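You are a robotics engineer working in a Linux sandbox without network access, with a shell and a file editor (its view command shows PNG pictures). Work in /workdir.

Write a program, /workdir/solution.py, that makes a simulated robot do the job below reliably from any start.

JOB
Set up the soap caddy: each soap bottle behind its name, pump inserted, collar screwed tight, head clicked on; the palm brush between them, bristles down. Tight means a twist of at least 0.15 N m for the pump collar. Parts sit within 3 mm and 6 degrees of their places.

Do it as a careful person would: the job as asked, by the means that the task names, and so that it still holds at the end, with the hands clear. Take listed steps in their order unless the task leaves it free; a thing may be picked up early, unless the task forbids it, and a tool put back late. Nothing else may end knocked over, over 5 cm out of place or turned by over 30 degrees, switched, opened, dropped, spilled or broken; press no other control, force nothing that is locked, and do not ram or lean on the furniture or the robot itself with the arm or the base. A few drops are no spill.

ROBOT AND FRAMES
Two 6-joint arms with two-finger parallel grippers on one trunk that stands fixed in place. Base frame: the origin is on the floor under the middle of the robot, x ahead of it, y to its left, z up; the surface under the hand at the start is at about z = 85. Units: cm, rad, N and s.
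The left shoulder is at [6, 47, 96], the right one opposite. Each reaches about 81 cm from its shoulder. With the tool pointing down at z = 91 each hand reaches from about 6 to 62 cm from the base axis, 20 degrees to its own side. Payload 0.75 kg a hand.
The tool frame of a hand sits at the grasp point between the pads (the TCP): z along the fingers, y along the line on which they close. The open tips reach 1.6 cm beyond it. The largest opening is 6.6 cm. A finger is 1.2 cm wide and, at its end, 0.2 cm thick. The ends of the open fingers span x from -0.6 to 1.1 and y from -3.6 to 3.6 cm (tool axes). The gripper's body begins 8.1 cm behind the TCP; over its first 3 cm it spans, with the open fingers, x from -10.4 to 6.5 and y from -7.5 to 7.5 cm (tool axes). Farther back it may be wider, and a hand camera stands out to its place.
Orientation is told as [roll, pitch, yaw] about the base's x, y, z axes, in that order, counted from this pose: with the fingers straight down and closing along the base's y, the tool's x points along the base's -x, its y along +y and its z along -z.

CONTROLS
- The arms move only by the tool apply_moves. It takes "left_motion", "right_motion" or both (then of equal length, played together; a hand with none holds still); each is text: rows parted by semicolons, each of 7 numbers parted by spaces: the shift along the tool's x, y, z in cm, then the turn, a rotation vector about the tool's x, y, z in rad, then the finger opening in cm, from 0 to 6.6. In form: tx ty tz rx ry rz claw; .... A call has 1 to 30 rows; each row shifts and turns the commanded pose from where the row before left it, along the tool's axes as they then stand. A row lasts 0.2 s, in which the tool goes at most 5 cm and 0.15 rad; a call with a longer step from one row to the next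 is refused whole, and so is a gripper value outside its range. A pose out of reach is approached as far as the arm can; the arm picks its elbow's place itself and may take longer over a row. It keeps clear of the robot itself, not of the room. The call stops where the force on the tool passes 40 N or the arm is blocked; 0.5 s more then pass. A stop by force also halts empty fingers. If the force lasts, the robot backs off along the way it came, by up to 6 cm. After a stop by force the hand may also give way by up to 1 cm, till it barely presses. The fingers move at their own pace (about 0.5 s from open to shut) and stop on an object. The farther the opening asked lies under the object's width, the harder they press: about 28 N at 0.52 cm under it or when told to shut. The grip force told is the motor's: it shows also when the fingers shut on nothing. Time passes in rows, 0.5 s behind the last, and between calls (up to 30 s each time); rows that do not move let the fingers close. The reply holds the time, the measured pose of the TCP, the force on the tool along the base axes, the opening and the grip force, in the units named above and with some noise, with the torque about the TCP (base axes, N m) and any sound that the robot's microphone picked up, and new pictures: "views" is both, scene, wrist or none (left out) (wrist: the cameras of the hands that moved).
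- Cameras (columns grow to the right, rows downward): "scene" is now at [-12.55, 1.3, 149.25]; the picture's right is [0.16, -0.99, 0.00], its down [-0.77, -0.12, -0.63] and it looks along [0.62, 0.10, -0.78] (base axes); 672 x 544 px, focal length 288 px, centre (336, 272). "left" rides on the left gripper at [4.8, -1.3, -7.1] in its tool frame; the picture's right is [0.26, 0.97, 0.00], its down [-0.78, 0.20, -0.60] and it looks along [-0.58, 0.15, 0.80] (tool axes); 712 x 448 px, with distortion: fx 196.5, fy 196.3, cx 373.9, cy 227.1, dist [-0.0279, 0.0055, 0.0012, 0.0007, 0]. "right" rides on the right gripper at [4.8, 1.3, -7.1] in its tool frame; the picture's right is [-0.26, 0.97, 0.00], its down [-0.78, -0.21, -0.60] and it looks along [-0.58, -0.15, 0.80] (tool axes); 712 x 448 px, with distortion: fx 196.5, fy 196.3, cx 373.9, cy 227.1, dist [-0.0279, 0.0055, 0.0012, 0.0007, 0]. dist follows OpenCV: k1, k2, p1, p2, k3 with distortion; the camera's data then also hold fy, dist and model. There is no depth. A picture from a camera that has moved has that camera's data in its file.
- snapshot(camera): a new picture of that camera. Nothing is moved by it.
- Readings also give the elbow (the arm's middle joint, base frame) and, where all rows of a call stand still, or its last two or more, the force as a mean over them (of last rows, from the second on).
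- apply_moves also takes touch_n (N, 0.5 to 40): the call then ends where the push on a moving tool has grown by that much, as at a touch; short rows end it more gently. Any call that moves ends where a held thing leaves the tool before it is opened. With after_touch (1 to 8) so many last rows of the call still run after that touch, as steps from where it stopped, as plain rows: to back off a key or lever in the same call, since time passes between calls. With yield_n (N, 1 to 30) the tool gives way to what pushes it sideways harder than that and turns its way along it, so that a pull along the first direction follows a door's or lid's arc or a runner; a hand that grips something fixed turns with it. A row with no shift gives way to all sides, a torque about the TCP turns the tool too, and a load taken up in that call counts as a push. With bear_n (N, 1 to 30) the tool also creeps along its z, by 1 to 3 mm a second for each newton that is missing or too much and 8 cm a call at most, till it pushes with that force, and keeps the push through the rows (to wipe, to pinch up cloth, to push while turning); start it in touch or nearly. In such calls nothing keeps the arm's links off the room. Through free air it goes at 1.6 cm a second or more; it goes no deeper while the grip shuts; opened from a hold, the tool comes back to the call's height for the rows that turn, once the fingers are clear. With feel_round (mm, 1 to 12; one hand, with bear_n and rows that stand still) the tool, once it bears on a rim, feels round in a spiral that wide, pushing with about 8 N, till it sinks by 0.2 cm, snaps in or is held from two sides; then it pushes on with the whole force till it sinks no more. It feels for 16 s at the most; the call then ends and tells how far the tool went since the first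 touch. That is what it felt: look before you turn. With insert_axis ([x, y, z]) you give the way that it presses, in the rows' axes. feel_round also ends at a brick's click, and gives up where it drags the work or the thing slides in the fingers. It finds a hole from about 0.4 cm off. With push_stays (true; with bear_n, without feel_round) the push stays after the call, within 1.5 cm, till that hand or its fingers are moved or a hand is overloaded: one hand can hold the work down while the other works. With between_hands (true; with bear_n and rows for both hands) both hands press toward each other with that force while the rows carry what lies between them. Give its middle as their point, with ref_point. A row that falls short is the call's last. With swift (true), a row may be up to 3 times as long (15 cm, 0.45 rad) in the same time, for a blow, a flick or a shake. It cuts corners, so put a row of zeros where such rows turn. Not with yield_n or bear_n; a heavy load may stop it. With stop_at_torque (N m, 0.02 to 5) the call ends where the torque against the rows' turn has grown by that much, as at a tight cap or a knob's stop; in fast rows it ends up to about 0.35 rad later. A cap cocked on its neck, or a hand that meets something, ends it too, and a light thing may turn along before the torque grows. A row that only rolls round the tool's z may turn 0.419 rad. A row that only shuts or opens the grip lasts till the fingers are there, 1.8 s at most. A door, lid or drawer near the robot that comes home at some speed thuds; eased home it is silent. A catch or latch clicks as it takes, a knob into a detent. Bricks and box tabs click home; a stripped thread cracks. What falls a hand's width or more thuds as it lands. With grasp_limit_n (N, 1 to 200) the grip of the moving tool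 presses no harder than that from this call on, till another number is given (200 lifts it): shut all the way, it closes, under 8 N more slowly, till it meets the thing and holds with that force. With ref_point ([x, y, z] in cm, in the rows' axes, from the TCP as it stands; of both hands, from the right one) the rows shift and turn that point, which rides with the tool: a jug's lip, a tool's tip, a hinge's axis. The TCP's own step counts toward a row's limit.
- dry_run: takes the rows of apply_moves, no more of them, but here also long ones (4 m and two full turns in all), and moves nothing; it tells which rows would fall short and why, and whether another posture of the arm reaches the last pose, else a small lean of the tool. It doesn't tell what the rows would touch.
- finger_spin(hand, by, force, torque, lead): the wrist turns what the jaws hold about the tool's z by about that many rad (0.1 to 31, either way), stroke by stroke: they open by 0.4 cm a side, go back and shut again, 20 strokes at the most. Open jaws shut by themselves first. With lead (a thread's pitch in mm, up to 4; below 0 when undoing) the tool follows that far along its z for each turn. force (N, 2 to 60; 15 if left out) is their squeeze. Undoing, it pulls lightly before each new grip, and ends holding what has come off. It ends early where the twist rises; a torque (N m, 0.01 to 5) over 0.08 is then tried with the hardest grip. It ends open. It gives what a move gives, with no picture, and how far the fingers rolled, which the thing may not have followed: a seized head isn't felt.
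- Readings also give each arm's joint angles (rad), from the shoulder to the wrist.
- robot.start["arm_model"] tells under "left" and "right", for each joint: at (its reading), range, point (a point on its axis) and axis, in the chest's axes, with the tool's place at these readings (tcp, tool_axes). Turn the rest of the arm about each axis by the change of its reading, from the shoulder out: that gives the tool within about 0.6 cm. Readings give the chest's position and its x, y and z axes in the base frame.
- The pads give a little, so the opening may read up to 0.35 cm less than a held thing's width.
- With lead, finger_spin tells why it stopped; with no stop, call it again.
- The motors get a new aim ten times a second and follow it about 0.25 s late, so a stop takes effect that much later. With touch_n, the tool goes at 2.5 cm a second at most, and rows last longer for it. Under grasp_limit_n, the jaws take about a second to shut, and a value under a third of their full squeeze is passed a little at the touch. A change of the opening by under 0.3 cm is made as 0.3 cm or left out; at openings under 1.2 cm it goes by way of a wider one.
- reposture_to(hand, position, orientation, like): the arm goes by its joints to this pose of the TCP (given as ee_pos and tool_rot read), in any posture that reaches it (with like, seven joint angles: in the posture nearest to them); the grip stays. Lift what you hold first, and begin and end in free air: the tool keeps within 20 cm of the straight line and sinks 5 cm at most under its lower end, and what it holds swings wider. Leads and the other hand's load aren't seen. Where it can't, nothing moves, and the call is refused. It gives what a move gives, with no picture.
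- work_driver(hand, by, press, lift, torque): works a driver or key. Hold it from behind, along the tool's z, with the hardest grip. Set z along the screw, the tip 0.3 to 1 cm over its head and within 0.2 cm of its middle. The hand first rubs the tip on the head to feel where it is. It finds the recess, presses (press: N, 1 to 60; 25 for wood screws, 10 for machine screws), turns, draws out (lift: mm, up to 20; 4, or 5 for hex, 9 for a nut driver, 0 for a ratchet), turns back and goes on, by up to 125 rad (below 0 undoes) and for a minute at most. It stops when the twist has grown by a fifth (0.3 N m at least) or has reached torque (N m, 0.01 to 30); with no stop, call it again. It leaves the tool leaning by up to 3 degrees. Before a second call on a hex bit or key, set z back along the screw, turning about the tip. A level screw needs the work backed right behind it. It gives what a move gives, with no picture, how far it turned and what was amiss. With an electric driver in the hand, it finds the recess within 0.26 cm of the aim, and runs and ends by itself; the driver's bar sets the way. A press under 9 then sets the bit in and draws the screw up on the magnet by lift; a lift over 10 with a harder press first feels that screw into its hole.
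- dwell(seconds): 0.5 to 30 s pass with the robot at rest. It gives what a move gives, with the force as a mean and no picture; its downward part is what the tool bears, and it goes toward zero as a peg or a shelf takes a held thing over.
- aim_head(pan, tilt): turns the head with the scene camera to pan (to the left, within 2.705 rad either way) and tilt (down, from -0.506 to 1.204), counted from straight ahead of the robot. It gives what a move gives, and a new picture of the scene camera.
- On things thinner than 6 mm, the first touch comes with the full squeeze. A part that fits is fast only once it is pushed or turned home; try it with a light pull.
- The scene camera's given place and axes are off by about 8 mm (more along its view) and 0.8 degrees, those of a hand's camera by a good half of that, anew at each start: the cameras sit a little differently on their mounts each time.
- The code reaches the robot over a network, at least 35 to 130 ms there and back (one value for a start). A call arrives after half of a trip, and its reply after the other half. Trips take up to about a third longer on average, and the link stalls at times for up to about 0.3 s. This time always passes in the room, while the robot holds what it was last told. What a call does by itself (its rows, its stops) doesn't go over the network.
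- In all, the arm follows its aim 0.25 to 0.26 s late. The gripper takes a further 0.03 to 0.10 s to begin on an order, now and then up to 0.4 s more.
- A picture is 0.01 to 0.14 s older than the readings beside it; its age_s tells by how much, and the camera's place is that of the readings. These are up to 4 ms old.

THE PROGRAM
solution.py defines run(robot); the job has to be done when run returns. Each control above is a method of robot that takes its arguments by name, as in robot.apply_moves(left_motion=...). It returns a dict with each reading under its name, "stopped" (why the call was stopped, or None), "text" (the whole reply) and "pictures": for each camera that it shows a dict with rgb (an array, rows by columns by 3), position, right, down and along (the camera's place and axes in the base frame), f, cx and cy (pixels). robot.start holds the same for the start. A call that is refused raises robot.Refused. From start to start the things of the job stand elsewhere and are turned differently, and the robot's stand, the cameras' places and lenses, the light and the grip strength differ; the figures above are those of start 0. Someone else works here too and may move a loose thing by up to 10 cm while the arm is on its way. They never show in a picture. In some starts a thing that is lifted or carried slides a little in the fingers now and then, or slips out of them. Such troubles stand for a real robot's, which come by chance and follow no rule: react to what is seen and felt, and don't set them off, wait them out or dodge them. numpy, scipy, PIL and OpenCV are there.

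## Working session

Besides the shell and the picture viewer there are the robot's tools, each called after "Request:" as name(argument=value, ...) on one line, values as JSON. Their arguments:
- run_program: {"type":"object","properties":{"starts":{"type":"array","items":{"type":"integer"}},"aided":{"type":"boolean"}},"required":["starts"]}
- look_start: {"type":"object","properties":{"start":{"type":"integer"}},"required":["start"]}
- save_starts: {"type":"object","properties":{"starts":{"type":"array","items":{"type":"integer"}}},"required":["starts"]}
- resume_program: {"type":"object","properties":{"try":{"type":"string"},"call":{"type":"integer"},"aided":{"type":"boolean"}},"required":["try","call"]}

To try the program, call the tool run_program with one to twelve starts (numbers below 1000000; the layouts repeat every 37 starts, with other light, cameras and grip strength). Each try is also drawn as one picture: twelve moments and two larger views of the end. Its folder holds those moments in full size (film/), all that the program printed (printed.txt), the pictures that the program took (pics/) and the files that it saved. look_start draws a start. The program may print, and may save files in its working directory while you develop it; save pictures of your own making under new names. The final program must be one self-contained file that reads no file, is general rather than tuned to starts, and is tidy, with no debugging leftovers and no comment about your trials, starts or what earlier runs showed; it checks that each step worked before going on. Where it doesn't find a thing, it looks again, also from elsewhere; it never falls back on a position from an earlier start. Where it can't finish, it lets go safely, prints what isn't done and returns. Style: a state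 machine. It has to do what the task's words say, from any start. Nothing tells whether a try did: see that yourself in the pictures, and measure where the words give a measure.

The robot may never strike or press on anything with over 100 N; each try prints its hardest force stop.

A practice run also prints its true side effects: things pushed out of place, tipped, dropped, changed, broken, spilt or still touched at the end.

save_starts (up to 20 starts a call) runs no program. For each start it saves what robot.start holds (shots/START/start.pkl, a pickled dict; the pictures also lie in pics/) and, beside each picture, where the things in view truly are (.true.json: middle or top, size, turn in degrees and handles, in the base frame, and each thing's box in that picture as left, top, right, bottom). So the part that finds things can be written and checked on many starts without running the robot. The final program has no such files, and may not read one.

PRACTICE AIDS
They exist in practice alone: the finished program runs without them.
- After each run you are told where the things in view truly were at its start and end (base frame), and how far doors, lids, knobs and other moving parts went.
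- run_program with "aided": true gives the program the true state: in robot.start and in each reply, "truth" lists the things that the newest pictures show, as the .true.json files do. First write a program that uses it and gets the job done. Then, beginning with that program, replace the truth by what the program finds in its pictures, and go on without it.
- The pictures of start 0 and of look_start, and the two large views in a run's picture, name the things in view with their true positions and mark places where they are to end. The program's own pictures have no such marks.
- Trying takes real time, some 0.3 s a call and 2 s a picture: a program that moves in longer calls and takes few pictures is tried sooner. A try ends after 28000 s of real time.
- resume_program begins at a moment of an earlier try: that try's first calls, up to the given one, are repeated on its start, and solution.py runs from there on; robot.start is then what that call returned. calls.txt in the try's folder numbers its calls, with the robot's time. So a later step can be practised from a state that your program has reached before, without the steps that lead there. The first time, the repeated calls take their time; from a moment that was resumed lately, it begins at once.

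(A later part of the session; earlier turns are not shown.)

```bash
cd /workdir && wc -l src/*.py && cat src/a_geometry.py src/b_arm.py
```

```text
   171 src/a_geometry.py
   250 src/b_arm.py
   360 src/c_things.py
   104 src/d_calib.py
   349 src/e_plan.py
   208 src/f_scene.py
   692 src/g_job.py
  2134 total
from collections import Counter
from contextlib import suppress
from copy import copy
from enum import Enum, auto
from functools import cache, partial
from itertools import product
from typing import NamedTuple

import cv2
import numpy as np
from scipy.spatial import cKDTree
from scipy.spatial.transform import Rotation

UP = np.array([0.0, 0.0, 1.0])
TOOL_DOWN = np.diag([-1.0, 1.0, -1.0])
COUNTER = 85.0
NOTHING = np.zeros((0, 3))


# ---------------------------------------------------------------- geometry

def turn(vector):
    """Rotation matrix of a rotation vector."""
    return cv2.Rodrigues(np.array(vector, float))[0]


def turn_vector(matrix):
    return Rotation.from_matrix(matrix).as_rotvec()


def about(axis, angles):
    """Rotation matrices about one of the frame's axes."""
    matrices, a, b = np.zeros(np.shape(angles) + (3, 3)), (axis + 1) % 3, (axis + 2) % 3
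    matrices[..., axis, axis] = 1
    matrices[..., a, a] = matrices[..., b, b] = np.cos(angles)
    matrices[..., b, a], matrices[..., a, b] = np.sin(angles), -np.sin(angles)
    return matrices


def about_y(angles):
    return about(1, angles)


def about_z(angles):
    return about(2, angles)


def inverse(rotations):
    return np.swapaxes(rotations, -1, -2)


def leaning(heading, lean, roll=0.0):
    """Tool axes with the fingers leaning from straight down toward a heading."""
    return about_z(heading) @ about_y(-lean) @ TOOL_DOWN @ about_z(roll)


def unit(vector):
    return vector / (np.linalg.norm(vector, axis=-1, keepdims=True) + 1e-12)


def norm(vector):
    return float(np.linalg.norm(vector))


def ramp(value, zero, one):
    return np.clip((value - zero) / (one - zero), 0, 1)


def cross(a, b):
    a, b = np.asarray(a), np.asarray(b)
    return a[..., [1, 2, 0]] * b[..., [2, 0, 1]] - a[..., [2, 0, 1]] * b[..., [1, 2, 0]]


def sample(image, pixels):
    """Bilinear image values at an array of pixel positions."""
    flat = pixels.reshape(-1, 2).astype(np.float32)
    count = len(flat)
    grid = np.resize(flat, (count // 1024 + 1, 1024, 2))
    values = cv2.remap(image, grid[..., 0], grid[..., 1], cv2.INTER_LINEAR,
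                       borderMode=cv2.BORDER_REPLICATE)
    return values.reshape((-1,) + image.shape[2:])[:count].reshape(pixels.shape[:-1] + image.shape[2:])


def slope_of(image, blur):
    """The gradient of a blurred image, scaled so that it gives the height of a step."""
    soft = cv2.GaussianBlur(image, (0, 0), blur)
    return np.dstack([cv2.Sobel(soft, -1, 1, 0), cv2.Sobel(soft, -1, 0, 1)]) * np.float32(0.31 * np.hypot(blur, 0.9))


def doubled(x, y):
    """A direction with its angle doubled, so that it equals its opposite."""
    return np.stack([x * x - y * y, 2 * x * y], -1)


class View:
    """One picture with its lens and the best known pose of its camera."""

    def __init__(self, picture):
        self.rgb = picture["rgb"]
        self.position = np.array(picture["position"], float)
        axes = np.array([picture["right"], picture["down"], picture["along"]], float).T
        self.axes = Rotation.from_matrix(axes).as_matrix()
        self.focal = np.array([picture["f"], picture.get("fy", picture["f"])], float)
        self.centre = np.array([picture["cx"], picture["cy"]], float) - 0.5
        self.distortion = np.array(picture.get("dist", np.zeros(5)), float)
        self.colour = cv2.GaussianBlur(self.rgb.astype(np.float32), (0, 0), 0.7)
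        self.free = np.zeros(self.rgb.shape[:2], np.float32)
        self.free[4:-4, 4:-4] = 1.0
        self.arm = self.joints = None
        self.channels = {}

    def tint(self, colour):
        """The picture mixed into the one channel in which a colour stands out."""
        return self.kept(colour.mix, lambda: self.colour @ np.float32(colour.mix))

    def likeness(self, colour):
        """How much each pixel looks like a colour, from 0 to 1."""
        def work_out():
            red, green, blue = np.moveaxis(np.log(self.colour + 4), -1, 0)
            like = ramp(self.colour.max(-1), *colour.bright)
            for ratio, (least, most) in ((red - green, colour.red), (blue - green, colour.blue)):
                like *= ramp(np.maximum(least - ratio, ratio - most), 0.1, 0.0)
            return like
        return self.kept(colour, work_out)

    def grain(self, blur):
        """The doubled direction across the edge at each pixel; short where there is no clear edge."""
        def work_out():
            x, y = np.split(slope_of(self.colour, 0.7), 2, -1)
            return cv2.GaussianBlur(doubled(x, y).mean(-2) / ((x * x + y * y).mean(-1, keepdims=True) + 225), (0, 0), blur)
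        return self.kept(blur, work_out)

    def kept(self, key, work_out):
        if key not in self.channels:
            self.channels[key] = work_out()
        return self.channels[key]

    def local(self, points):
        return (np.asarray(points, float) - self.position) @ self.axes

    def pixels(self, local):
        depth = np.maximum(local[..., 2], 0.3)
        x, y = np.clip(local[..., 0] / depth, -3, 3), np.clip(local[..., 1] / depth, -3, 3)
        k1, k2, p1, p2, k3 = self.distortion
        r2 = x * x + y * y
        gain = 1 + r2 * (k1 + r2 * (k2 + r2 * k3))
        u = x * gain + 2 * p1 * x * y + p2 * (r2 + 2 * x * x)
        v = y * gain + p1 * (r2 + 2 * y * y) + 2 * p2 * x * y
        return np.stack([u, v], -1) * self.focal + self.centre

    def project(self, points):
        return self.pixels(self.local(points))

    def sees(self, points):
        return (sample(self.free, self.project(points)) > 0.99) & (self.local(points)[..., 2] > 1)

    def cover(self, points, margin):
        """Mask of the pixels that the points' hull covers, with a margin in pixels."""
        local, mask = self.local(points), np.zeros(self.free.shape, np.uint8)
        if (local[:, 2] > 0.3).any():
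            hull = cv2.convexHull(np.int32(self.pixels(local[local[:, 2] > 0.3]).round()))
            cv2.polylines(cv2.fillConvexPoly(mask, hull, 1), [hull], True, 1, 2 * margin + 1)
        return mask > 0

    def outline(self, points, tangents, outward):
        """Pixels of points on an outline, and its outward normals in the picture."""
        pixels = self.project(points)
        along = self.project(points + 0.02 * tangents) - pixels
        normals = unit(np.c_[along[:, 1], -along[:, 0]])
        side = ((self.project(points + 0.02 * outward) - pixels) * normals).sum(1)
        return pixels, normals * np.where(side < 0, -1.0, 1.0)[:, None]


# ---------------------------------------------------------------- arms

MOVING_JOINTS = [0, 1, 3, 4, 5, 6]
JOINT_PLAY = np.radians([0.32, 0.72, 0.40, 0.14, 0.14, 0.16])
JOINT_STIFFNESS = np.array([50.0, 265.0, 250.0, 40.0, 60.0, 15.0])
OPEN, SHUT = 6.6, 0.3
# Cross sections of a finger: z, least and most x, and its inner and outer face beyond half the opening.
FINGER = np.array([[1.6, -0.35, 0.9, 0.0, 0.3], [-1.5, -1.3, 1.7, 0.2, 1.5], [-4.0, -2.1, 2.3, 0.4, 2.6],
                   [-5.2, -2.5, 3.0, 0.5, 2.9], [-6.0, -2.4, 2.7, 0.55, 2.9], [-8.1, -2.4, 2.5, 0.55, 2.9]])


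class Setback(Exception):
    """A step did not go as planned."""


class Shortfall(Setback):
    """A hand touched nothing, but did not get to where it was sent."""


def finger_corners(section, gap, side):
    z, least, most, inner, outer = section
    return np.array([[x, side * (gap / 2 + y), z] for x in (least, most) for y in (inner, outer)])


class Arm:
    """Kinematics and motion of one arm. Poses are true poses; joints are as the motors read them."""

    def __init__(self, robot, name):
        self.robot, self.name = robot, name
        model = robot.start["arm_model"][name]
        shoulder, elbow, wrist = np.array(model["point"])[[1, 3, 5]]
        self.shoulder = shoulder + robot.start["chest position"]
        self.side, self.sense = np.sign(shoulder[1]), np.sign(model["axis"][0][2])
        self.upper, self.fore, self.hand = norm(elbow - shoulder), norm(wrist - elbow), norm(model["tcp"] - wrist)
        self.bend = np.arctan2(cross(UP, elbow - shoulder) @ model["axis"][1], (elbow - shoulder)[2]) - model["at"][1]
        self.limits = np.array(model["range"])[MOVING_JOINTS]
        point, axes = self.chain(np.array(model["at"])[MOVING_JOINTS])[:2]
        camera = View(robot.start["pictures"][name])
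        self.given_mount = (camera.position - point) @ axes, axes.T @ camera.axes
        # Joint offsets, shift of the arm's foot, shift and turn of the camera on its mount.
        self.errors = np.zeros(15)
        self.opening, self.partner, self.heard, self.mishaps = OPEN, None, "", []
        self.read(robot.start)
        self.forget_command()
        self.view_in(robot.start)

    # Kinematics, for one set of joint angles or for arrays of them

    def chain(self, joints):
        """The TCP's pose and the joints' pivots and axes for exact joint angles."""
        waist, shoulder, elbow, twist, pitch, roll = np.moveaxis(joints, -1, 0)
        base = about_z(self.sense * waist)
        forearm = base @ about_y(shoulder + elbow) @ about_z(self.sense * twist)
        tool = forearm @ about_y(pitch) @ about_z(self.sense * roll)
        elbow_at = self.shoulder + self.upper * (base @ about_y(shoulder + self.bend))[..., 2]
        wrist_at = elbow_at + self.fore * forearm[..., 2]
        pivots = np.broadcast_arrays(self.shoulder, self.shoulder, elbow_at, wrist_at, wrist_at, wrist_at)
        hinges = (self.sense * base[..., 2], base[..., 1], base[..., 1],
                  self.sense * forearm[..., 2], forearm[..., 1], self.sense * tool[..., 2])
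        return wrist_at + self.hand * tool[..., 2], tool, np.stack(pivots, -2), np.stack(hinges, -2)

    def true_chain(self, joints):
        point, axes, pivots, hinges = self.chain(joints + self.errors[:6])
        return point + self.errors[6:9], axes, pivots + self.errors[6:9], hinges

    def pose(self, joints=None):
        return self.true_chain(self.joints if joints is None else joints)[:2]

    def mount(self):
        return self.given_mount[0] + self.errors[9:12], turn(self.errors[12:15]) @ self.given_mount[1]

    def camera_pose(self, joints):
        (point, axes), (offset, rotation) = self.pose(joints), self.mount()
        return point + axes @ offset, axes @ rotation

    def reach(self, wrist):
        """The first three exact joint angles that take the wrist to a point, or as near as it gets."""
        x, y, z = np.moveaxis(wrist - self.shoulder, -1, 0)
        cosine = (x * x + y * y + z * z - self.upper ** 2 - self.fore ** 2) / (2 * self.upper * self.fore)
        fold = np.arccos(np.clip(cosine, -1, 1))
        raised = np.arctan2(np.hypot(x, y), z) - np.arctan2(self.fore * np.sin(fold), self.upper + self.fore * np.cos(fold))
        return self.sense * np.arctan2(y, x), raised - self.bend, fold + self.bend

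    def solve(self, points, axes, seed=np.zeros(6)):
        """Joint paths through rows of poses, with the wrist turning on smoothly from the seed."""
        waist, shoulder, elbow = self.reach(points - self.errors[6:9] - self.hand * axes[..., 2])
        wrist = inverse(about_z(self.sense * waist) @ about_y(shoulder + elbow)) @ axes

        def continued(angles, first, period):
            return np.unwrap(np.concatenate([np.full_like(angles[..., :1], first), angles], -1), period=period)[..., 1:]

        bearing = self.sense * np.arctan2(wrist[..., 1, 2], wrist[..., 0, 2])
        twist = continued(bearing, seed[3], np.pi)
        pitch = np.arccos(np.clip(wrist[..., 2, 2], -1, 1)) * np.cos(twist - bearing)
        roll = self.sense * np.arctan2(wrist[..., 2, 1], -wrist[..., 2, 0]) + twist - bearing
        return np.stack([waist, shoulder, elbow, twist, pitch, continued(roll, seed[5], 2 * np.pi)], -1) - self.errors[:6]

    def postures(self, points, axes, seed=np.zeros(6)):
        """Joints for poses that do not follow one another."""
        return self.solve(points[..., None, :], axes[..., None, :, :], seed)[..., 0, :]

    def strain(self, joints):
        """How awkward postures are: zero at ease, more where motions have failed, infinite where the arm cannot work."""
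        room = np.minimum(joints - self.limits[:, 0], self.limits[:, 1] - joints).min(-1)
        elbow, pitch = joints[..., 2], np.abs(joints[..., 4] + self.errors[4] / 2) - abs(self.errors[4] / 2)
        awkward = ramp(room, 0.4, 0.1) + 3 * ramp(elbow, 1.0, 0.4) ** 2 + 2 * ramp(pitch, 0.5, 0.15) ** 2
        for mishap in self.mishaps:
            awkward = awkward + 1.5 * ramp(np.linalg.norm(joints - mishap, axis=-1), 0.8, 0.2)
        return np.where((room > 0.06) & (elbow > 0.46) & (pitch > 0.2), awkward, np.inf)

    def heading_to(self, point):
        return np.arctan2(point[..., 1] - self.shoulder[1], point[..., 0] - self.shoulder[0])

    def line(self, point, axes, seed=None, step=1.0):
        """Joint path along a straight line to a pose."""
        seed = self.joints if seed is None else seed
        at, at_axes = self.pose(seed)
        rotation = turn_vector(axes @ at_axes.T)
        count = int(max(1, np.ceil(norm(point - at) / step), np.ceil(norm(rotation) / 0.1)))
        shares = np.arange(1, count + 1)[:, None] / count
        path = self.solve(at + shares * (point - at), Rotation.from_rotvec(shares * rotation).as_matrix() @ at_axes, seed)
        if norm(self.pose(path[-1])[0] - point) > 0.5 or np.abs(np.diff(np.vstack([seed, path]), axis=0)).max() > 0.7:
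            raise Setback("the arm cannot follow a straight line here")
        return path

    def sweep(self, start, goal):
        """Joint path that turns all joints evenly to the goal. Through a straight wrist, only its pitch changes."""
        stops, path = [start, goal], []
        if start[4] * goal[4] < 0:
            straight = start + (goal - start) * start[4] / (start[4] - goal[4])
            stops[1:1] = [straight + 0.22 * np.sign(end[4]) * np.eye(6)[4] for end in stops]
        for first, last in zip(stops, stops[1:]):
            points, axes = self.pose(np.linspace(first, last, 7))
            size = max(np.linalg.norm(np.diff(points, axis=0), axis=1).max() / 3.5,
                       np.linalg.norm(turn_vector(axes[1:] @ inverse(axes[:-1])), axis=1).max() / 0.11)
            count = int(max(1, np.ceil(6 * size), np.ceil(np.abs(last - first).max() / 0.15)))
            path.append(np.linspace(first, last, count + 1)[1:])
        return np.vstack(path)

    # Readings

    def read(self, reply):
        self.reply, name = reply, self.name
        self.gap = reply[name + "_finger_gap"]
        self.force = np.array(reply.get(name + "_mean force", reply[name + "_wrist_force"]))
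        self.torque = np.array(reply[name + "_ft_torque"])
        self.joints = np.array(reply[name + "_joint angles"])[MOVING_JOINTS]
        if self.joints[2] > 0.7:
            wrist = reply[name + "_ee_pos"] - self.hand * self.chain(self.joints)[1][:, 2]
            self.joints[:3] = (self.joints[:3] + self.reach(wrist)) / 2

    def note(self, reply):
        """Take in the reply to a motion; it is a setback if that was cut short."""
        self.read(reply)
        self.partner.read(reply)
        self.heard += str(reply.get("heard", ""))
        if reply["stopped"] or "out of reach" in reply["text"]:
            if "left the tool" not in reply["text"]:
                self.mishaps.append(self.goal)
            self.forget_command()
            raise Setback(reply["stopped"]) if reply["stopped"] else Shortfall(f"the {self.name} hand fell short")
        return reply

    def call(self, rows, **options):
        return self.note(self.robot.apply_moves(**{self.name + "_motion": ";".join(rows)}, **options))

    def view_in(self, reply):
        """The hand camera's view in a reply, with the hand's own fingers struck from it."""
        view = View(reply["pictures"][self.name])
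        view.arm, view.joints = self, self.joints
        view.position, view.axes = self.camera_pose(self.joints)
        point, axes = self.pose()
        for side, (near, far) in product((-1, 1), zip(FINGER, FINGER[1:])):
            corners = np.vstack([finger_corners(section, self.gap, side) for section in np.linspace(near, far, 6)])
            view.free[view.cover(point + corners @ axes.T, 4)] = 0
        self.lens = view
        return view

    def look(self):
        return self.view_in(self.call([f"0 0 0 0 0 0 {self.opening:.2f}"], views="wrist"))

    # Motion. The command is the goal, plus the lag that the joints' friction takes up, plus a load.

    def send(self, rows):
        for first in range(0, len(rows), 30):
            self.call(rows[first:first + 30])

    def forget_command(self):
        self.goal, self.lag, self.load, self.run = self.joints, np.zeros(6), np.zeros(6), np.zeros(6)

    def rows(self, aims):
        """Rows that take the command through these joint angles."""
        points, axes = self.chain(np.array(aims))[:2]
        rows = []
        for shift, frame, rotation in zip(np.diff(points, axis=0), axes, turn_vector(inverse(axes[:-1]) @ axes[1:])):
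            count = int(max(1, np.ceil(norm(shift) / 4.8), np.ceil(norm(rotation) / 0.145)))
            for k in range(count):
                values = *(shift @ frame @ turn(rotation * k / count) / count), *rotation / count, self.opening
                rows.append(" ".join(f"{value:.5f}" for value in values))
        return rows

    def anchor(self):
        """Count on from where the arm has got to, so that its sag is made up for."""
        slack = np.clip(self.goal + self.lag - self.joints, -JOINT_PLAY, JOINT_PLAY)
        self.goal, self.lag = self.joints, np.where(np.abs(self.run) > 0.03, self.lag, slack)

    def follow(self, path, rest=0, touching=False, push=0.0):
        """Run along a joint path, bearing down with a push in newtons."""
        if not touching:
            self.anchor()
        aims = [self.goal + self.lag + self.load]
        for joints in path:
            step = np.where(np.abs(joints - self.goal) > 0.0008, joints - self.goal, 0.0)
            self.lag = np.where(step != 0, np.sign(step) * JOINT_PLAY, self.lag)
            self.goal, self.run = self.goal + step, np.where(step * self.run < 0, 0.0, self.run) + step
            point, _, pivots, hinges = self.true_chain(self.goal)
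            self.load = -push * cross(hinges, point - pivots)[:, 2] / 100 / JOINT_STIFFNESS
            aims.append(self.goal + self.lag + self.load)
        self.send(self.rows(aims + aims[-1:] * rest))

    def travel(self, path):
        """Run along a long joint path. A straight wrist is crossed from rest, by the pitch joint alone."""
        path = path[np.r_[np.abs(path[:-1, 4]) > 0.2, True]]
        for stretch in np.split(path, np.flatnonzero(path[1:, 4] * path[:-1, 4] < 0) + 1):
            if stretch[0, 4] * self.joints[4] < 0.02:
                self.follow(np.linspace(self.joints, np.r_[self.joints[:4], stretch[0, 4], self.joints[5]], 5)[1:])
            self.follow(stretch)
        (point, axes), (goal, goal_axes) = self.pose(), self.pose(path[-1])
        if norm(point - goal) > 2.5 or norm(turn_vector(axes @ goal_axes.T)) > 0.2:
            raise Shortfall(f"the {self.name} hand has not arrived")

    def relax(self):
        """Take the command back to where the arm is, so that it presses on nothing."""
        aims = np.linspace(self.goal + self.lag + self.load, self.joints, 3)
        self.forget_command()
        self.send(self.rows(aims))

    def settle(self, point, axes, level=0.1, height=0.2, tries=5):
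        """Creep up on a pose till the readings agree with it."""
        for _ in range(tries):
            at, at_axes = self.pose()
            if norm((at - point)[:2]) < level and abs((at - point)[2]) < height and norm(turn_vector(axes @ at_axes.T)) < 0.02:
                break
            self.follow(self.line(point, axes), rest=1)

    def grip(self, opening):
        self.opening = opening
        self.send([f"0 0 0 0 0 0 {opening:.2f}"] * 3)
```

```bash
cd /workdir && cat src/c_things.py src/d_calib.py
```

```text
# ---------------------------------------------------------------- things

class Colour(NamedTuple):
    """Log ratios of red and of blue to green, the brightness at which it starts, and a telling channel mix."""
    red: tuple
    blue: tuple
    bright: tuple
    mix: tuple = (0.25, 0.5, 0.25)


WHITE = Colour((-0.1, 0.16), (-0.24, 0.08), (85, 130))
CHROME = Colour((-0.25, 0.3), (-0.4, 0.2), (65, 115))
GREEN = Colour((-1.5, -0.35), (-0.75, -0.25), (30, 50), (-1.5, 1.5, 0.0))
ORANGE = Colour((0.36, 0.8), (-2.0, -0.68), (50, 80), (1.0, 0.0, -1.0))
YELLOW = Colour((0.02, 0.26), (-1.1, -0.62), (60, 90), (0.5, 0.5, -1.0))
WOOD = Colour((0.16, 0.36), (-0.58, -0.28), (55, 90), (1.0, 0.0, -1.0))


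class Shape:
    """A body of revolution (heights and radii) with boxes on it (middle and half size), in its own axes.

    rings: edges on its end faces (height, radius, and whether the face lies inside or outside).
    two_way: it may be darker or brighter than what is behind it. bright_top: only its top stands out."""

    def __init__(self, colour, profile=(), boxes=(), rings=(), two_way=False, bright_top=False):
        self.colour, self.rings, self.two_way, self.bright_top = colour, rings, two_way, bright_top
        self.boxes = np.array(boxes, float).reshape(-1, 2, 3)
        self.profile = np.array([(profile[0][0], 0), *profile, (profile[-1][0], 0)] if profile else []).reshape(-1, 2)
        around = np.linspace(0, 2 * np.pi, 12, endpoint=False)
        self.pieces = [np.vstack([circle(z, r, around) for z, r in np.linspace(a, b, int(norm(b - a) / 1.5) + 2)])
                       for a, b in zip(self.profile, self.profile[1:]) if b[0] > a[0]]
        self.pieces += [box_points(middle, half, 1.5) for middle, half in self.boxes]
        self.skin = np.unique(np.vstack(self.pieces).round(3), axis=0)
        self.height = self.skin[:, 2].max()
        self.radius = np.linalg.norm(self.skin[:, :2], axis=1).max()

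    def distance(self, points):
        """Signed distance of points from the surface."""
        nearest = np.full(len(points), np.inf)
        if len(self.profile):
            flat = np.c_[points[:, 2], np.hypot(points[:, 0], points[:, 1])]
            offsets, edges = flat[:, None] - self.profile[:-1], np.diff(self.profile, axis=0)
            share = np.clip((offsets * edges).sum(-1) / (edges ** 2).sum(-1), 0, 1)
            nearest = np.sqrt(((offsets - share[..., None] * edges) ** 2).sum(-1).min(1))
            nearest[flat[:, 1] < np.interp(flat[:, 0], *self.profile.T, left=-1, right=-1)] *= -1
        for middle, half in self.boxes:
            beyond = np.abs(points - middle) - half
            nearest = np.minimum(nearest, np.linalg.norm(np.maximum(beyond, 0), axis=1) + np.minimum(beyond.max(1), 0))
        return nearest

    def outline(self, eye, step):
        """Points, tangents and outward directions of the edges that show from the eye."""
        rings = [arc(z, r, np.arange(0, 2 * np.pi, step / r), (0, way)) for z, r, way in self.rings
                 if self.bright_top or unit(eye - z * UP)[2] * (z - self.height / 2) > 0.1]
        parts = [box_outline(eye, middle, half, step, self.bright_top) for middle, half in self.boxes]
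        if self.bright_top:
            return join(parts + rings)
        points, tangents, outward = join(parts + list(revolved_outline(self.profile, eye, step)))
        beside, sight = points + 0.12 * outward, unit(eye - points)
        line = beside[:, None] + np.linspace(-1, 1, 41)[:, None] ** 3 * 11 * sight[:, None]
        bare = self.distance(line.reshape(-1, 3)).reshape(line.shape[:2]).min(1) > 0
        return join([(points[bare], tangents[bare], outward[bare])] + rings)


def join(outlines):
    return tuple(np.vstack(column) for column in zip([NOTHING] * 3, *outlines))


def circle(z, radius, angles):
    return np.c_[radius * np.cos(angles), radius * np.sin(angles), np.full(len(angles), z)]


def arc(z, radius, angles, normal):
    return circle(z, radius, angles), circle(0, 1, angles + np.pi / 2), circle(*normal, angles)


def box_points(middle, half, step):
    """Points on the faces of a box."""
    grid = np.stack(np.meshgrid(*[np.linspace(-1, 1, int(2 * size / step) + 2) for size in half]), -1).reshape(-1, 3)
    return middle + grid[np.abs(grid).max(1) > 0.999] * half


def box_outline(eye, middle, half, step, whole_top):
    """The silhouette of a box, and if asked all edges of its top face."""
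    eye, parts = eye - middle, []
    for a in range(3):
        b, c = (a + 1) % 3, (a + 2) % 3
        along = np.arange(-half[a] + step * 0.7, half[a] - step / 2, step)
        for sign_b, sign_c in ((-1, -1), (-1, 1), (1, -1), (1, 1)):
            corner = sign_b * np.eye(3)[b] + sign_c * np.eye(3)[c]
            on_top = whole_top and corner[2] > 0
            if on_top or (sign_b * eye[b] > half[b]) != (sign_c * eye[c] > half[c]):
                parts.append(np.broadcast_arrays(middle + corner * half + along[:, None] * np.eye(3)[a],
                                                 np.eye(3)[a], unit(corner - on_top * UP)))
    return join(parts)


def revolved_outline(profile, eye, step):
    edges = np.diff(profile, axis=0)
    normals = unit(np.c_[-edges[:, 1], edges[:, 0]])
    away, toward = norm(eye[:2]), np.arctan2(eye[1], eye[0])
    for k, ((z, r), edge, (lift, flare)) in enumerate(zip(profile, edges, normals)):
        cosine = (r - lift * (eye[2] - z) / flare) / away if flare > 1e-3 else 2.0
        if abs(cosine) < 1:
            shares = np.arange(step / 2, norm(edge), step)[:, None] / norm(edge)
            for angle in toward + np.array([[-1], [1]]) * np.arccos(cosine):
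                along = circle(*edge, angle)
                yield (circle(z, r, angle) + shares * along, np.repeat(unit(along), len(shares), 0),
                       np.repeat(circle(lift, flare, angle), len(shares), 0))
        if k:
            angles = np.arange(0, 2 * np.pi, step / r)
            sight = eye - circle(z, r, angles)
            below, above = ((circle(*normal, angles) * sight).sum(1) > 0 for normal in normals[k - 1:k + 1])
            yield arc(z, r, angles[below != above], unit(normals[k - 1] + normals[k]))


BOTTLE_PROFILE = [(0.0, 2.5), (0.15, 2.6), (8.3, 2.6), (9.35, 2.48), (10.2, 1.3), (11.48, 1.3), (11.58, 1.2)]
SHAPES = {
    "caddy": Shape(WHITE, boxes=[[(0, 0, 1.55), (10.98, 3.49, 1.39)]], bright_top=True),
    "stand": Shape(WHITE, boxes=[[(0, 0, 0.25), (5.5, 3.0, 0.25)], [(0, 0, 9.1), (5.4, 1.8, 0.3)],
                                 [(5.2, 0, 4.6), (0.2, 1.8, 4.2)], [(-5.2, 0, 4.6), (0.2, 1.8, 4.2)]]),
    "scrubber": Shape(YELLOW, boxes=[[(0, 0, 3.0), (7.9, 2.6, 0.6)], [(0, 0, 5.9), (6.0, 1.1, 2.3)]]),
    "dish bottle": Shape(GREEN, BOTTLE_PROFILE),
    "hand bottle": Shape(ORANGE, BOTTLE_PROFILE),
    "brush": Shape(WOOD, [(0.0, 2.05), (3.1, 2.25), (4.25, 1.2), (4.6, 1.2), (5.9, 1.65), (6.9, 1.6), (7.4, 1.0)]),
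    "collar": Shape(CHROME, [(0.0, 1.7), (1.8, 1.7)], rings=[(1.8, 1.68, 1), (1.8, 0.58, -1)], bright_top=True),
    "fallen collar": Shape(CHROME, [(0.0, 1.7), (1.8, 1.7)], two_way=True,
                           rings=[(1.8, 1.68, 1), (1.8, 0.58, -1), (0.0, 1.68, 1), (0.0, 1.42, -1)]),
    "head": Shape(WHITE, [(0.0, 1.19), (2.0, 1.19), (2.19, 1.0)], [[(2.28, 0, 1.7), (1.3, 0.38, 0.32)]],
                  rings=[(0.0, 0.63, -1)], two_way=True),
    "insert": Shape(WHITE, [(0.0, 0.31), (4.7, 0.31), (5.7, 0.75), (8.5, 0.75), (8.5, 1.25), (8.8, 1.25),
                            (8.8, 0.55), (12.0, 0.55), (12.1, 0.46)], two_way=True),
}


class Thing:
    """A thing's kind and pose (the middle of its foot, and its axes), and the things that it carries."""

    turned = 0.0       # how far it has been screwed on
    fast = False       # screwed tight or clicked on
    set_aside = False  # taken from its place to be worked on
    seat = None        # where its foot belongs in the thing that carries it
    trace = None       # its outline as it showed when a hand took it

    def __init__(self, kind, foot, axes=np.eye(3), fallen=False):
        self.kind, self.foot, self.axes, self.fallen = kind, np.array(foot, float), axes, fallen
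        self.carries = []

    def entry_in(self, table):
        return table.get("fallen " * self.fallen + self.kind, table.get(self.kind))

    @property
    def shape(self):
        return self.entry_in(SHAPES)

    def at(self, local):
        return self.foot + np.asarray(local, float) @ self.axes.T

    def local(self, points):
        return (points - self.foot) @ self.axes

    def on_axis(self, height):
        return self.at([0, 0, height])

    def middle(self):
        return self.on_axis(self.shape.height / 2)

    def tilt(self):
        return float(np.arccos(np.clip(self.axes[2, 2], -1, 1)))

    def family(self):
        return [self] + [thing for child in self.carries for thing in child.family()]

    def part(self, kind):
        return next((thing for thing in self.family() if thing.kind == kind), None)

    def place(self, foot, axes):
        """Give the thing a new pose; what it carries goes along, and back to the middle of its seat."""
        for child in self.carries:
            child.place(foot + axes @ child.seat, axes @ self.axes.T @ child.axes)
        self.foot, self.axes = foot, axes

    def straighten(self, foot):
        self.place(foot, about_z(np.arctan2(self.axes[1, 0], self.axes[0, 0]) * bool(len(self.shape.boxes))))

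    def take(self, part, seat):
        """Carry a part, upright, in a seat."""
        self.carries = [other for other in self.carries if other is not part] + [part]
        part.seat, part.fallen = np.array(seat, float), False
        part.straighten(self.at(seat))

    def moved(self, shift=(0, 0, 0), rotation=np.eye(3), pivot=None):
        """A bare copy, shifted, and turned about a height on its axis."""
        other, centre = copy(self), self.middle() if pivot is None else self.on_axis(pivot)
        other.foot, other.axes, other.carries = centre + shift + rotation @ (self.foot - centre), rotation @ self.axes, []
        return other

    def cover(self, view):
        """Mask of the pixels that the thing takes up in a view."""
        return np.any([view.cover(self.at(piece), 2) for piece in self.shape.pieces], 0)

    def distance(self, points, within):
        """Signed distance of points from the thing, capped at a limit."""
        local, distances = self.local(points), np.zeros(points.shape[:-1]) + within
        near = ((np.hypot(local[..., 0], local[..., 1]) < self.shape.radius + within)
                & (np.abs(local[..., 2] - self.shape.height / 2) < self.shape.height / 2 + within))
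        distances[near] = np.minimum(self.shape.distance(local[near]), distances[near])
        return distances

    def outline(self, view, others=(), step=None):
        """The edges that show in a view, less those that other things hide."""
        step = step or max(0.1, min(0.4, self.shape.radius / 8))
        edges = self.trace or self.shape.outline(self.local(view.position), step)
        points, tangents, outward = (part @ self.axes.T for part in edges)
        points = points + self.foot
        sight = view.position - points
        depths = np.minimum(0.2 + np.linspace(0, 5, 56) ** 2, np.linalg.norm(sight, axis=1)[:, None])
        line = (points + 0.1 * outward)[:, None] + depths[..., None] * unit(sight)[:, None]
        # Below its middle, chrome mirrors the counter and does not stand out from it.
        bare = (points[:, 2] > self.middle()[2] - 0.3) | (self.shape.colour is not CHROME)
        for other in others:
            bare &= other.distance(line, 0.2).min(1) > 0.1
        return points[bare], tangents[bare], outward[bare]


# ---------------------------------------------------------------- fitting things to pictures

def find_edges(image, pixels, normals, reach, two_way):
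    """Strongest fall (or change) of the image along each normal: the edge pixels and their contrast."""
    steps = np.arange(-reach - 1.5, reach + 1.51, 0.5)
    profile = sample(image, pixels[:, None] + steps[None, :, None] * normals[:, None])
    fall, steps = profile[:, :-4] - profile[:, 4:], steps[2:-2]
    if two_way:
        fall = np.sqrt(np.mean(fall ** 2, -1))
    peaks = fall[:, 1:-1] * (fall[:, 1:-1] >= np.maximum(fall[:, :-2], fall[:, 2:]))
    rows, best = np.arange(len(pixels)), np.argmax(peaks * np.exp(-0.5 * (steps[1:-1] / reach) ** 2), 1)
    before, peak, after = (fall[rows, best + k] for k in range(3))
    shift = steps[best + 1] + 0.25 * np.clip((before - after) / np.minimum(before - 2 * peak + after, -1e-6), -2, 2)
    return pixels + shift[:, None] * normals, peaks[rows, best]


def in_picture(view, outline):
    """The part of an outline that is in a picture, thinned out to what its pixels resolve."""
    spaced = np.unique((view.project(outline[0]) / 1.5).round() @ [10000, 1], return_index=True)[1]
    return [part[spaced[view.sees(outline[0][spaced])]] for part in outline]


def match_edges(view, thing, others, reach, contrast=10):
    """Match a thing's outline to edges. Returns its points with their edge pixels and normals, and how many are in view."""
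    points, tangents, outward = in_picture(view, thing.outline(view, others))
    pixels, normals = view.outline(points, tangents, outward)
    two_way = thing.shape.two_way or bool(thing.trace)
    edges, strength = find_edges(view.colour if two_way else view.tint(thing.shape.colour), pixels, normals, reach, two_way)
    good = (strength > contrast) & (sample(view.free, edges) > 0.99)
    return (points[good], edges[good], normals[good]), len(points)


def misfit_of(view, points, edges, normals):
    """How many pixels each point lies outside its edge, and the gradient of that in space."""
    pixels = view.project(points)
    gradient = [((view.project(points + 0.01 * axis) - pixels) * normals).sum(1) * 100 for axis in np.eye(3)]
    return ((pixels - edges) * normals).sum(1), np.stack(gradient, 1)


def traced(thing, view):
    """A bare copy of a thing, with an outline that is bent to the edges which it shows in a view."""
    points, tangents, outward = in_picture(view, thing.outline(view, thing.family()[1:], 0.06))
    pixels, normals = view.outline(points, tangents, outward)
    edges, strength = find_edges(view.colour, pixels, normals, 4, True)
    misfit, gradient = misfit_of(view, points, edges, normals)
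    points = points - gradient * (misfit / (gradient ** 2).sum(1))[:, None]
    good = (strength > 12) & ((sample(view.grain(0.3), edges) * doubled(*normals.T)).sum(1) > 0.15)
    other = thing.moved()
    other.trace = thing.local(points[good]), tangents[good] @ thing.axes, outward[good] @ thing.axes
    return other


def robust_weights(misfit, scale):
    return 1.0 / (1.0 + (misfit / scale) ** 2)


def uncovered(view, things):
    """The usable part of a picture, less what these things take up."""
    free = view.free.copy()
    for thing in things:
        free[thing.cover(view)] = 0
    return free


def search(view, free, trials, extent):
    """Shift trial poses of a thing over a level range. Returns scored poses, best first, that don't overlap."""
    shape, distance = trials[0].shape, norm(trials[0].middle() - view.position)
    pixel = distance / view.focal[0]
    step = max(min(0.4, max(extent) / 15), shape.radius / 12 * min(1, max(extent) / 4), 1.3 * pixel)
    shifts = np.array(list(product(*(step * np.arange(-(size // step), size // step + 1) for size in extent), [0])))
    like, blur, edgewise = view.likeness(shape.colour), max(0.7, 0.5 * step / pixel), trials[0].fallen
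    field, body = (view.grain(0.6 * blur) if edgewise else -slope_of(like, blur)) * free[..., None], like * free
    found = []
    for trial in trials:
        points, _, outward = trial.outline(view)
        core = (points - 0.3 * outward)[::max(1, len(points) // 14)]
        fill = sample(body, view.project(core + shifts[:, None])).mean(1)
        hopeful, fill = shifts[fill > 0.2], fill[fill > 0.2]
        tiles = np.round(hopeful / (distance / (3 if edgewise else 6))) @ [1000, 1, 0]
        for tile in np.unique(tiles):
            group = hopeful[tiles == tile]
            outline = trial.moved(group.mean(0)).outline(view, step=max(2.5 * pixel, shape.radius / 10))
            if len(outline[0]) < 6:
                continue
            pixels = view.project(outline[0] + (group - group.mean(0))[:, None])
            normals = view.outline(*outline)[1]
            falls = (sample(field, pixels) * (doubled(*normals.T) if edgewise else normals)).sum(-1)
            scores = 0.8 * np.clip(falls, -0.5, 0.9).mean(1) + 0.2 * fill[tiles == tile]
            found += [(scores[k], trial, group[k]) for k in np.argsort(-scores)[:25]]
    best = []
    for score, trial, shift in sorted(found, key=lambda entry: -entry[0])[:1500]:
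        if len(best) < 6 and all(norm(trial.middle() + shift - other.middle()) > 3.0 for _, other in best):
            best.append((float(score), trial.moved(shift)))
    return best


def support(thing, views, others):
    """How well the views bear a pose out, from 0 to 1: by its edges, its colour, and how much of it they show."""
    edges, colours = [], []
    for view in views:
        outline = in_picture(view, thing.outline(view, others, 0.15))
        pixels, normals = view.outline(*outline)
        misses = np.linalg.norm(find_edges(view.colour, pixels, normals, 3, True)[0] - pixels, axis=1)
        edges.append((sample(view.grain(0.3), pixels) * doubled(*normals.T)).sum(1) * robust_weights(misses, 1.5))
        colours.append(sample(view.likeness(thing.shape.colour), view.project(outline[0] - 0.3 * outline[2])))
    shown = np.concatenate(edges).size + 1e-6
    enough = np.mean([min(1.0, 4 * len(seen) / len(thing.outline(view, (), 0.15)[0])) for seen, view in zip(edges, views)])
    return np.concatenate(edges).sum() / shown * ramp(np.concatenate(colours).sum() / shown, 0.0, 0.4) * min(1.0, 1.4 * enough)


def fit(thing, views, others, spread, frame=np.eye(3), pivot=None, reaches=(6, 4, 3, 2, 2)):
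    """Settle a copy of a thing on the edges in the views. Returns the share of its outline that fits, and the copy.

    spread: how far it may shift along, and turn about, the frame's axes; it turns about the height pivot.
    The share is low if the last view disagrees, since the thing may have been moved after the others."""
    spread = np.r_[spread, 0.3] + 1e-5
    change, share = np.zeros(7), 0.0
    for reach in reaches:
        normal, pull, seen, met = np.diag(spread ** -2.0), change / spread ** 2, 0, 0
        centre = thing.middle() if pivot is None else thing.on_axis(pivot)
        for view in views:
            matches, count = match_edges(view, thing, others, reach)
            points, (misfit, gradient) = matches[0], misfit_of(view, *matches)
            misfit = misfit + change[6]
            jacobian = np.c_[gradient @ frame, cross(points - centre, gradient) @ frame, np.ones(len(points))]
            weighted = jacobian.T * robust_weights(misfit, reach / 3) * 0.5
            normal, pull = normal + weighted @ jacobian, pull + weighted @ misfit
            seen, met = seen + count, met + (np.abs(misfit) < 1.3).sum()
        step = -np.linalg.solve(normal, pull)
        thing = thing.moved(frame @ step[:3], turn(frame @ step[3:6]), pivot)
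        latest = (np.abs(misfit) < 1.3).sum() / count if count > 25 else 1.0
        change, share = change + step, min(met / max(seen, 25), latest + 0.2)
    return share, thing


# ---------------------------------------------------------------- calibration

ERROR_SPREAD = np.r_[[0.02, 0.015, 0.015, 0.04, 0.04, 0.04], [1.0] * 3, [0.4, 0.4, 0.7], [0.008] * 3]


def rough_match(view, caddy, spread):
    """Match the caddy's outline to edges by one turn of the camera. Returns points, edge pixels and normals."""
    slope = slope_of(view.tint(WHITE), 2.0) * view.free[..., None]
    outline = caddy.outline(view, step=0.6)
    normals, local = view.outline(*outline)[1], view.local(outline[0])
    angles, sight = np.arange(-spread, spread + 1e-6, 0.012), unit(view.local(caddy.middle()))
    swings = Rotation.from_rotvec([(a, b, 0) for a, b in product(angles, angles)]).as_matrix()
    pixels = view.pixels(local @ np.vstack([turn(roll * sight) @ swings for roll in np.linspace(-0.6, 0.6, 9) * spread]))
    falls = np.clip(-(sample(slope, pixels) * normals).sum(-1), -10, 60)
    best = np.argmax(falls.sum(1))
    good = falls[best] > 15
    return outline[0][good], pixels[best, good], normals[good]


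def lock_on_caddy(view, caddy):
    """Turn and shift a view's camera till the caddy's outline lies on its edges. Returns the share that fits."""
    origin, prior, matches, share = view.position, np.diag([2.0] * 3 + [100.0] * 3), rough_match(view, caddy, 0.04), 0.0
    for reach in (20, 5, 4, 3, 2, 2):
        misfit, gradient = misfit_of(view, *matches)
        jacobian = -np.c_[gradient, cross(matches[0] - view.position, gradient)]
        weighted = jacobian.T * robust_weights(misfit, reach / 3)
        step = -np.linalg.solve(weighted @ jacobian + prior, weighted @ misfit + prior @ np.r_[view.position - origin, 0, 0, 0])
        view.position, view.axes = view.position + step[:3], turn(step[3:]) @ view.axes
        matches, seen = match_edges(view, caddy, (), min(reach, 4), 18)
        share = (np.abs(misfit_of(view, *matches)[0]) < 1).sum() / max(seen, 70)
    return share


def error_jacobian(arm, joints, points, gradient):
    """How the misfit of points that stand in the room changes with the arm's errors."""
    (_, axes, pivots, hinges), camera = arm.true_chain(joints), arm.camera_pose(joints)[0]
    by_joints = np.stack([(cross(hinge, points - pivot) * gradient).sum(1) for pivot, hinge in zip(pivots, hinges)], 1)
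    return -np.c_[by_joints, gradient, gradient @ axes, cross(points - camera, gradient) @ axes]


def telling_postures(arm, postures, marks, count):
    """The postures whose views of the marks tell most about the arm's errors, in an order that keeps the ways short."""
    lessons = []
    for joints in postures:
        points = marks[in_view(arm, joints, marks)]
        sights = points - arm.camera_pose(joints)[0]
        across = (np.eye(3) - unit(sights)[:, :, None] * unit(sights)[:, None]) / np.linalg.norm(sights, axis=1)[:, None, None]
        jacobian = 100 * error_jacobian(arm, joints, np.repeat(points, 3, 0), across.reshape(-1, 3))
        lessons.append(jacobian.T @ jacobian / len(marks))
    lessons, known, chosen = np.array(lessons), np.diag(ERROR_SPREAD ** -2.0), []
    for _ in range(min(count, len(postures))):
        gains = np.linalg.slogdet(known + lessons)[1]
        gains[chosen] = -np.inf
        chosen.append(int(np.argmax(gains)))
        known = known + lessons[chosen[-1]]
    ordered = [max(chosen, key=lambda k: in_view(arm, postures[k], marks).sum())]
    while len(ordered) < len(chosen):
        ordered.append(min(set(chosen) - set(ordered), key=lambda k: np.abs(postures[k] - postures[ordered[-1]]).max()))
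    return postures[ordered]


class Calibration:
    """Finds both arms' errors and the caddy's place from hand-camera views of the caddy."""

    def __init__(self, arms, caddy, views):
        self.arms, self.caddy, self.first_caddy, self.views = arms, caddy, caddy.moved(), views
        # For each arm its errors and the bias of its camera's edges; then the caddy's shift and turn.
        self.state, self.spread = np.zeros(35), np.r_[ERROR_SPREAD, 0.3, ERROR_SPREAD, 0.3, 1.5, 1.5, 0.03]
        self.apply()

    def apply(self):
        self.arms[0].errors, self.arms[1].errors = self.state[:15], self.state[16:31]
        self.caddy.place(self.first_caddy.foot + np.r_[self.state[32:34], 0], about_z(self.state[34]) @ self.first_caddy.axes)
        for view in self.views:
            view.position, view.axes = view.arm.camera_pose(view.joints)

    def solve(self):
        """Match roughly, then ever more closely. Returns the views that agree in the end."""
        for spread in (0.2, 0.06):
            self.adjust([rough_match(view, self.caddy, spread) for view in self.views], (40, 20, 10, 5, 3))
        for reach in (8, 6, 4, 3, 2, 2, 2):
            matches = [match_edges(view, self.caddy, (), reach, 18)[0] for view in self.views]
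            shares = self.adjust(matches, (reach / 3,) * 2)
        return [view for view, share in zip(self.views, shares) if share > 0.75]

    def adjust(self, matches, scales):
        """Gauss-Newton steps over all views. Returns for each view the share of its edges that fit."""
        matches = [(self.caddy.local(points), edges, normals) for points, edges, normals in matches]
        for scale in scales:
            normal, pull, shares = np.diag(self.spread ** -2.0), self.state / self.spread ** 2, []
            for view, (points, edges, normals) in zip(self.views, matches):
                first, points = 16 * self.arms.index(view.arm), self.caddy.at(points)
                misfit, gradient = misfit_of(view, points, edges, normals)
                misfit, jacobian = misfit + self.state[first + 15], np.zeros((len(points), 35))
                jacobian[:, first:first + 16] = np.c_[error_jacobian(view.arm, view.joints, points, gradient), np.ones(len(points))]
                jacobian[:, 32:] = np.c_[gradient[:, :2], cross(points - self.caddy.foot, gradient)[:, 2]]
                weighted = jacobian.T * robust_weights(misfit, scale) * 2.0 / max(1.0, scale) ** 2
                normal, pull = normal + weighted @ jacobian, pull + weighted @ misfit
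                shares.append((np.abs(misfit) < 1).sum() / max(len(misfit), 40))
            self.state = self.state - np.linalg.solve(normal, pull)
            self.apply()
        return shares
```

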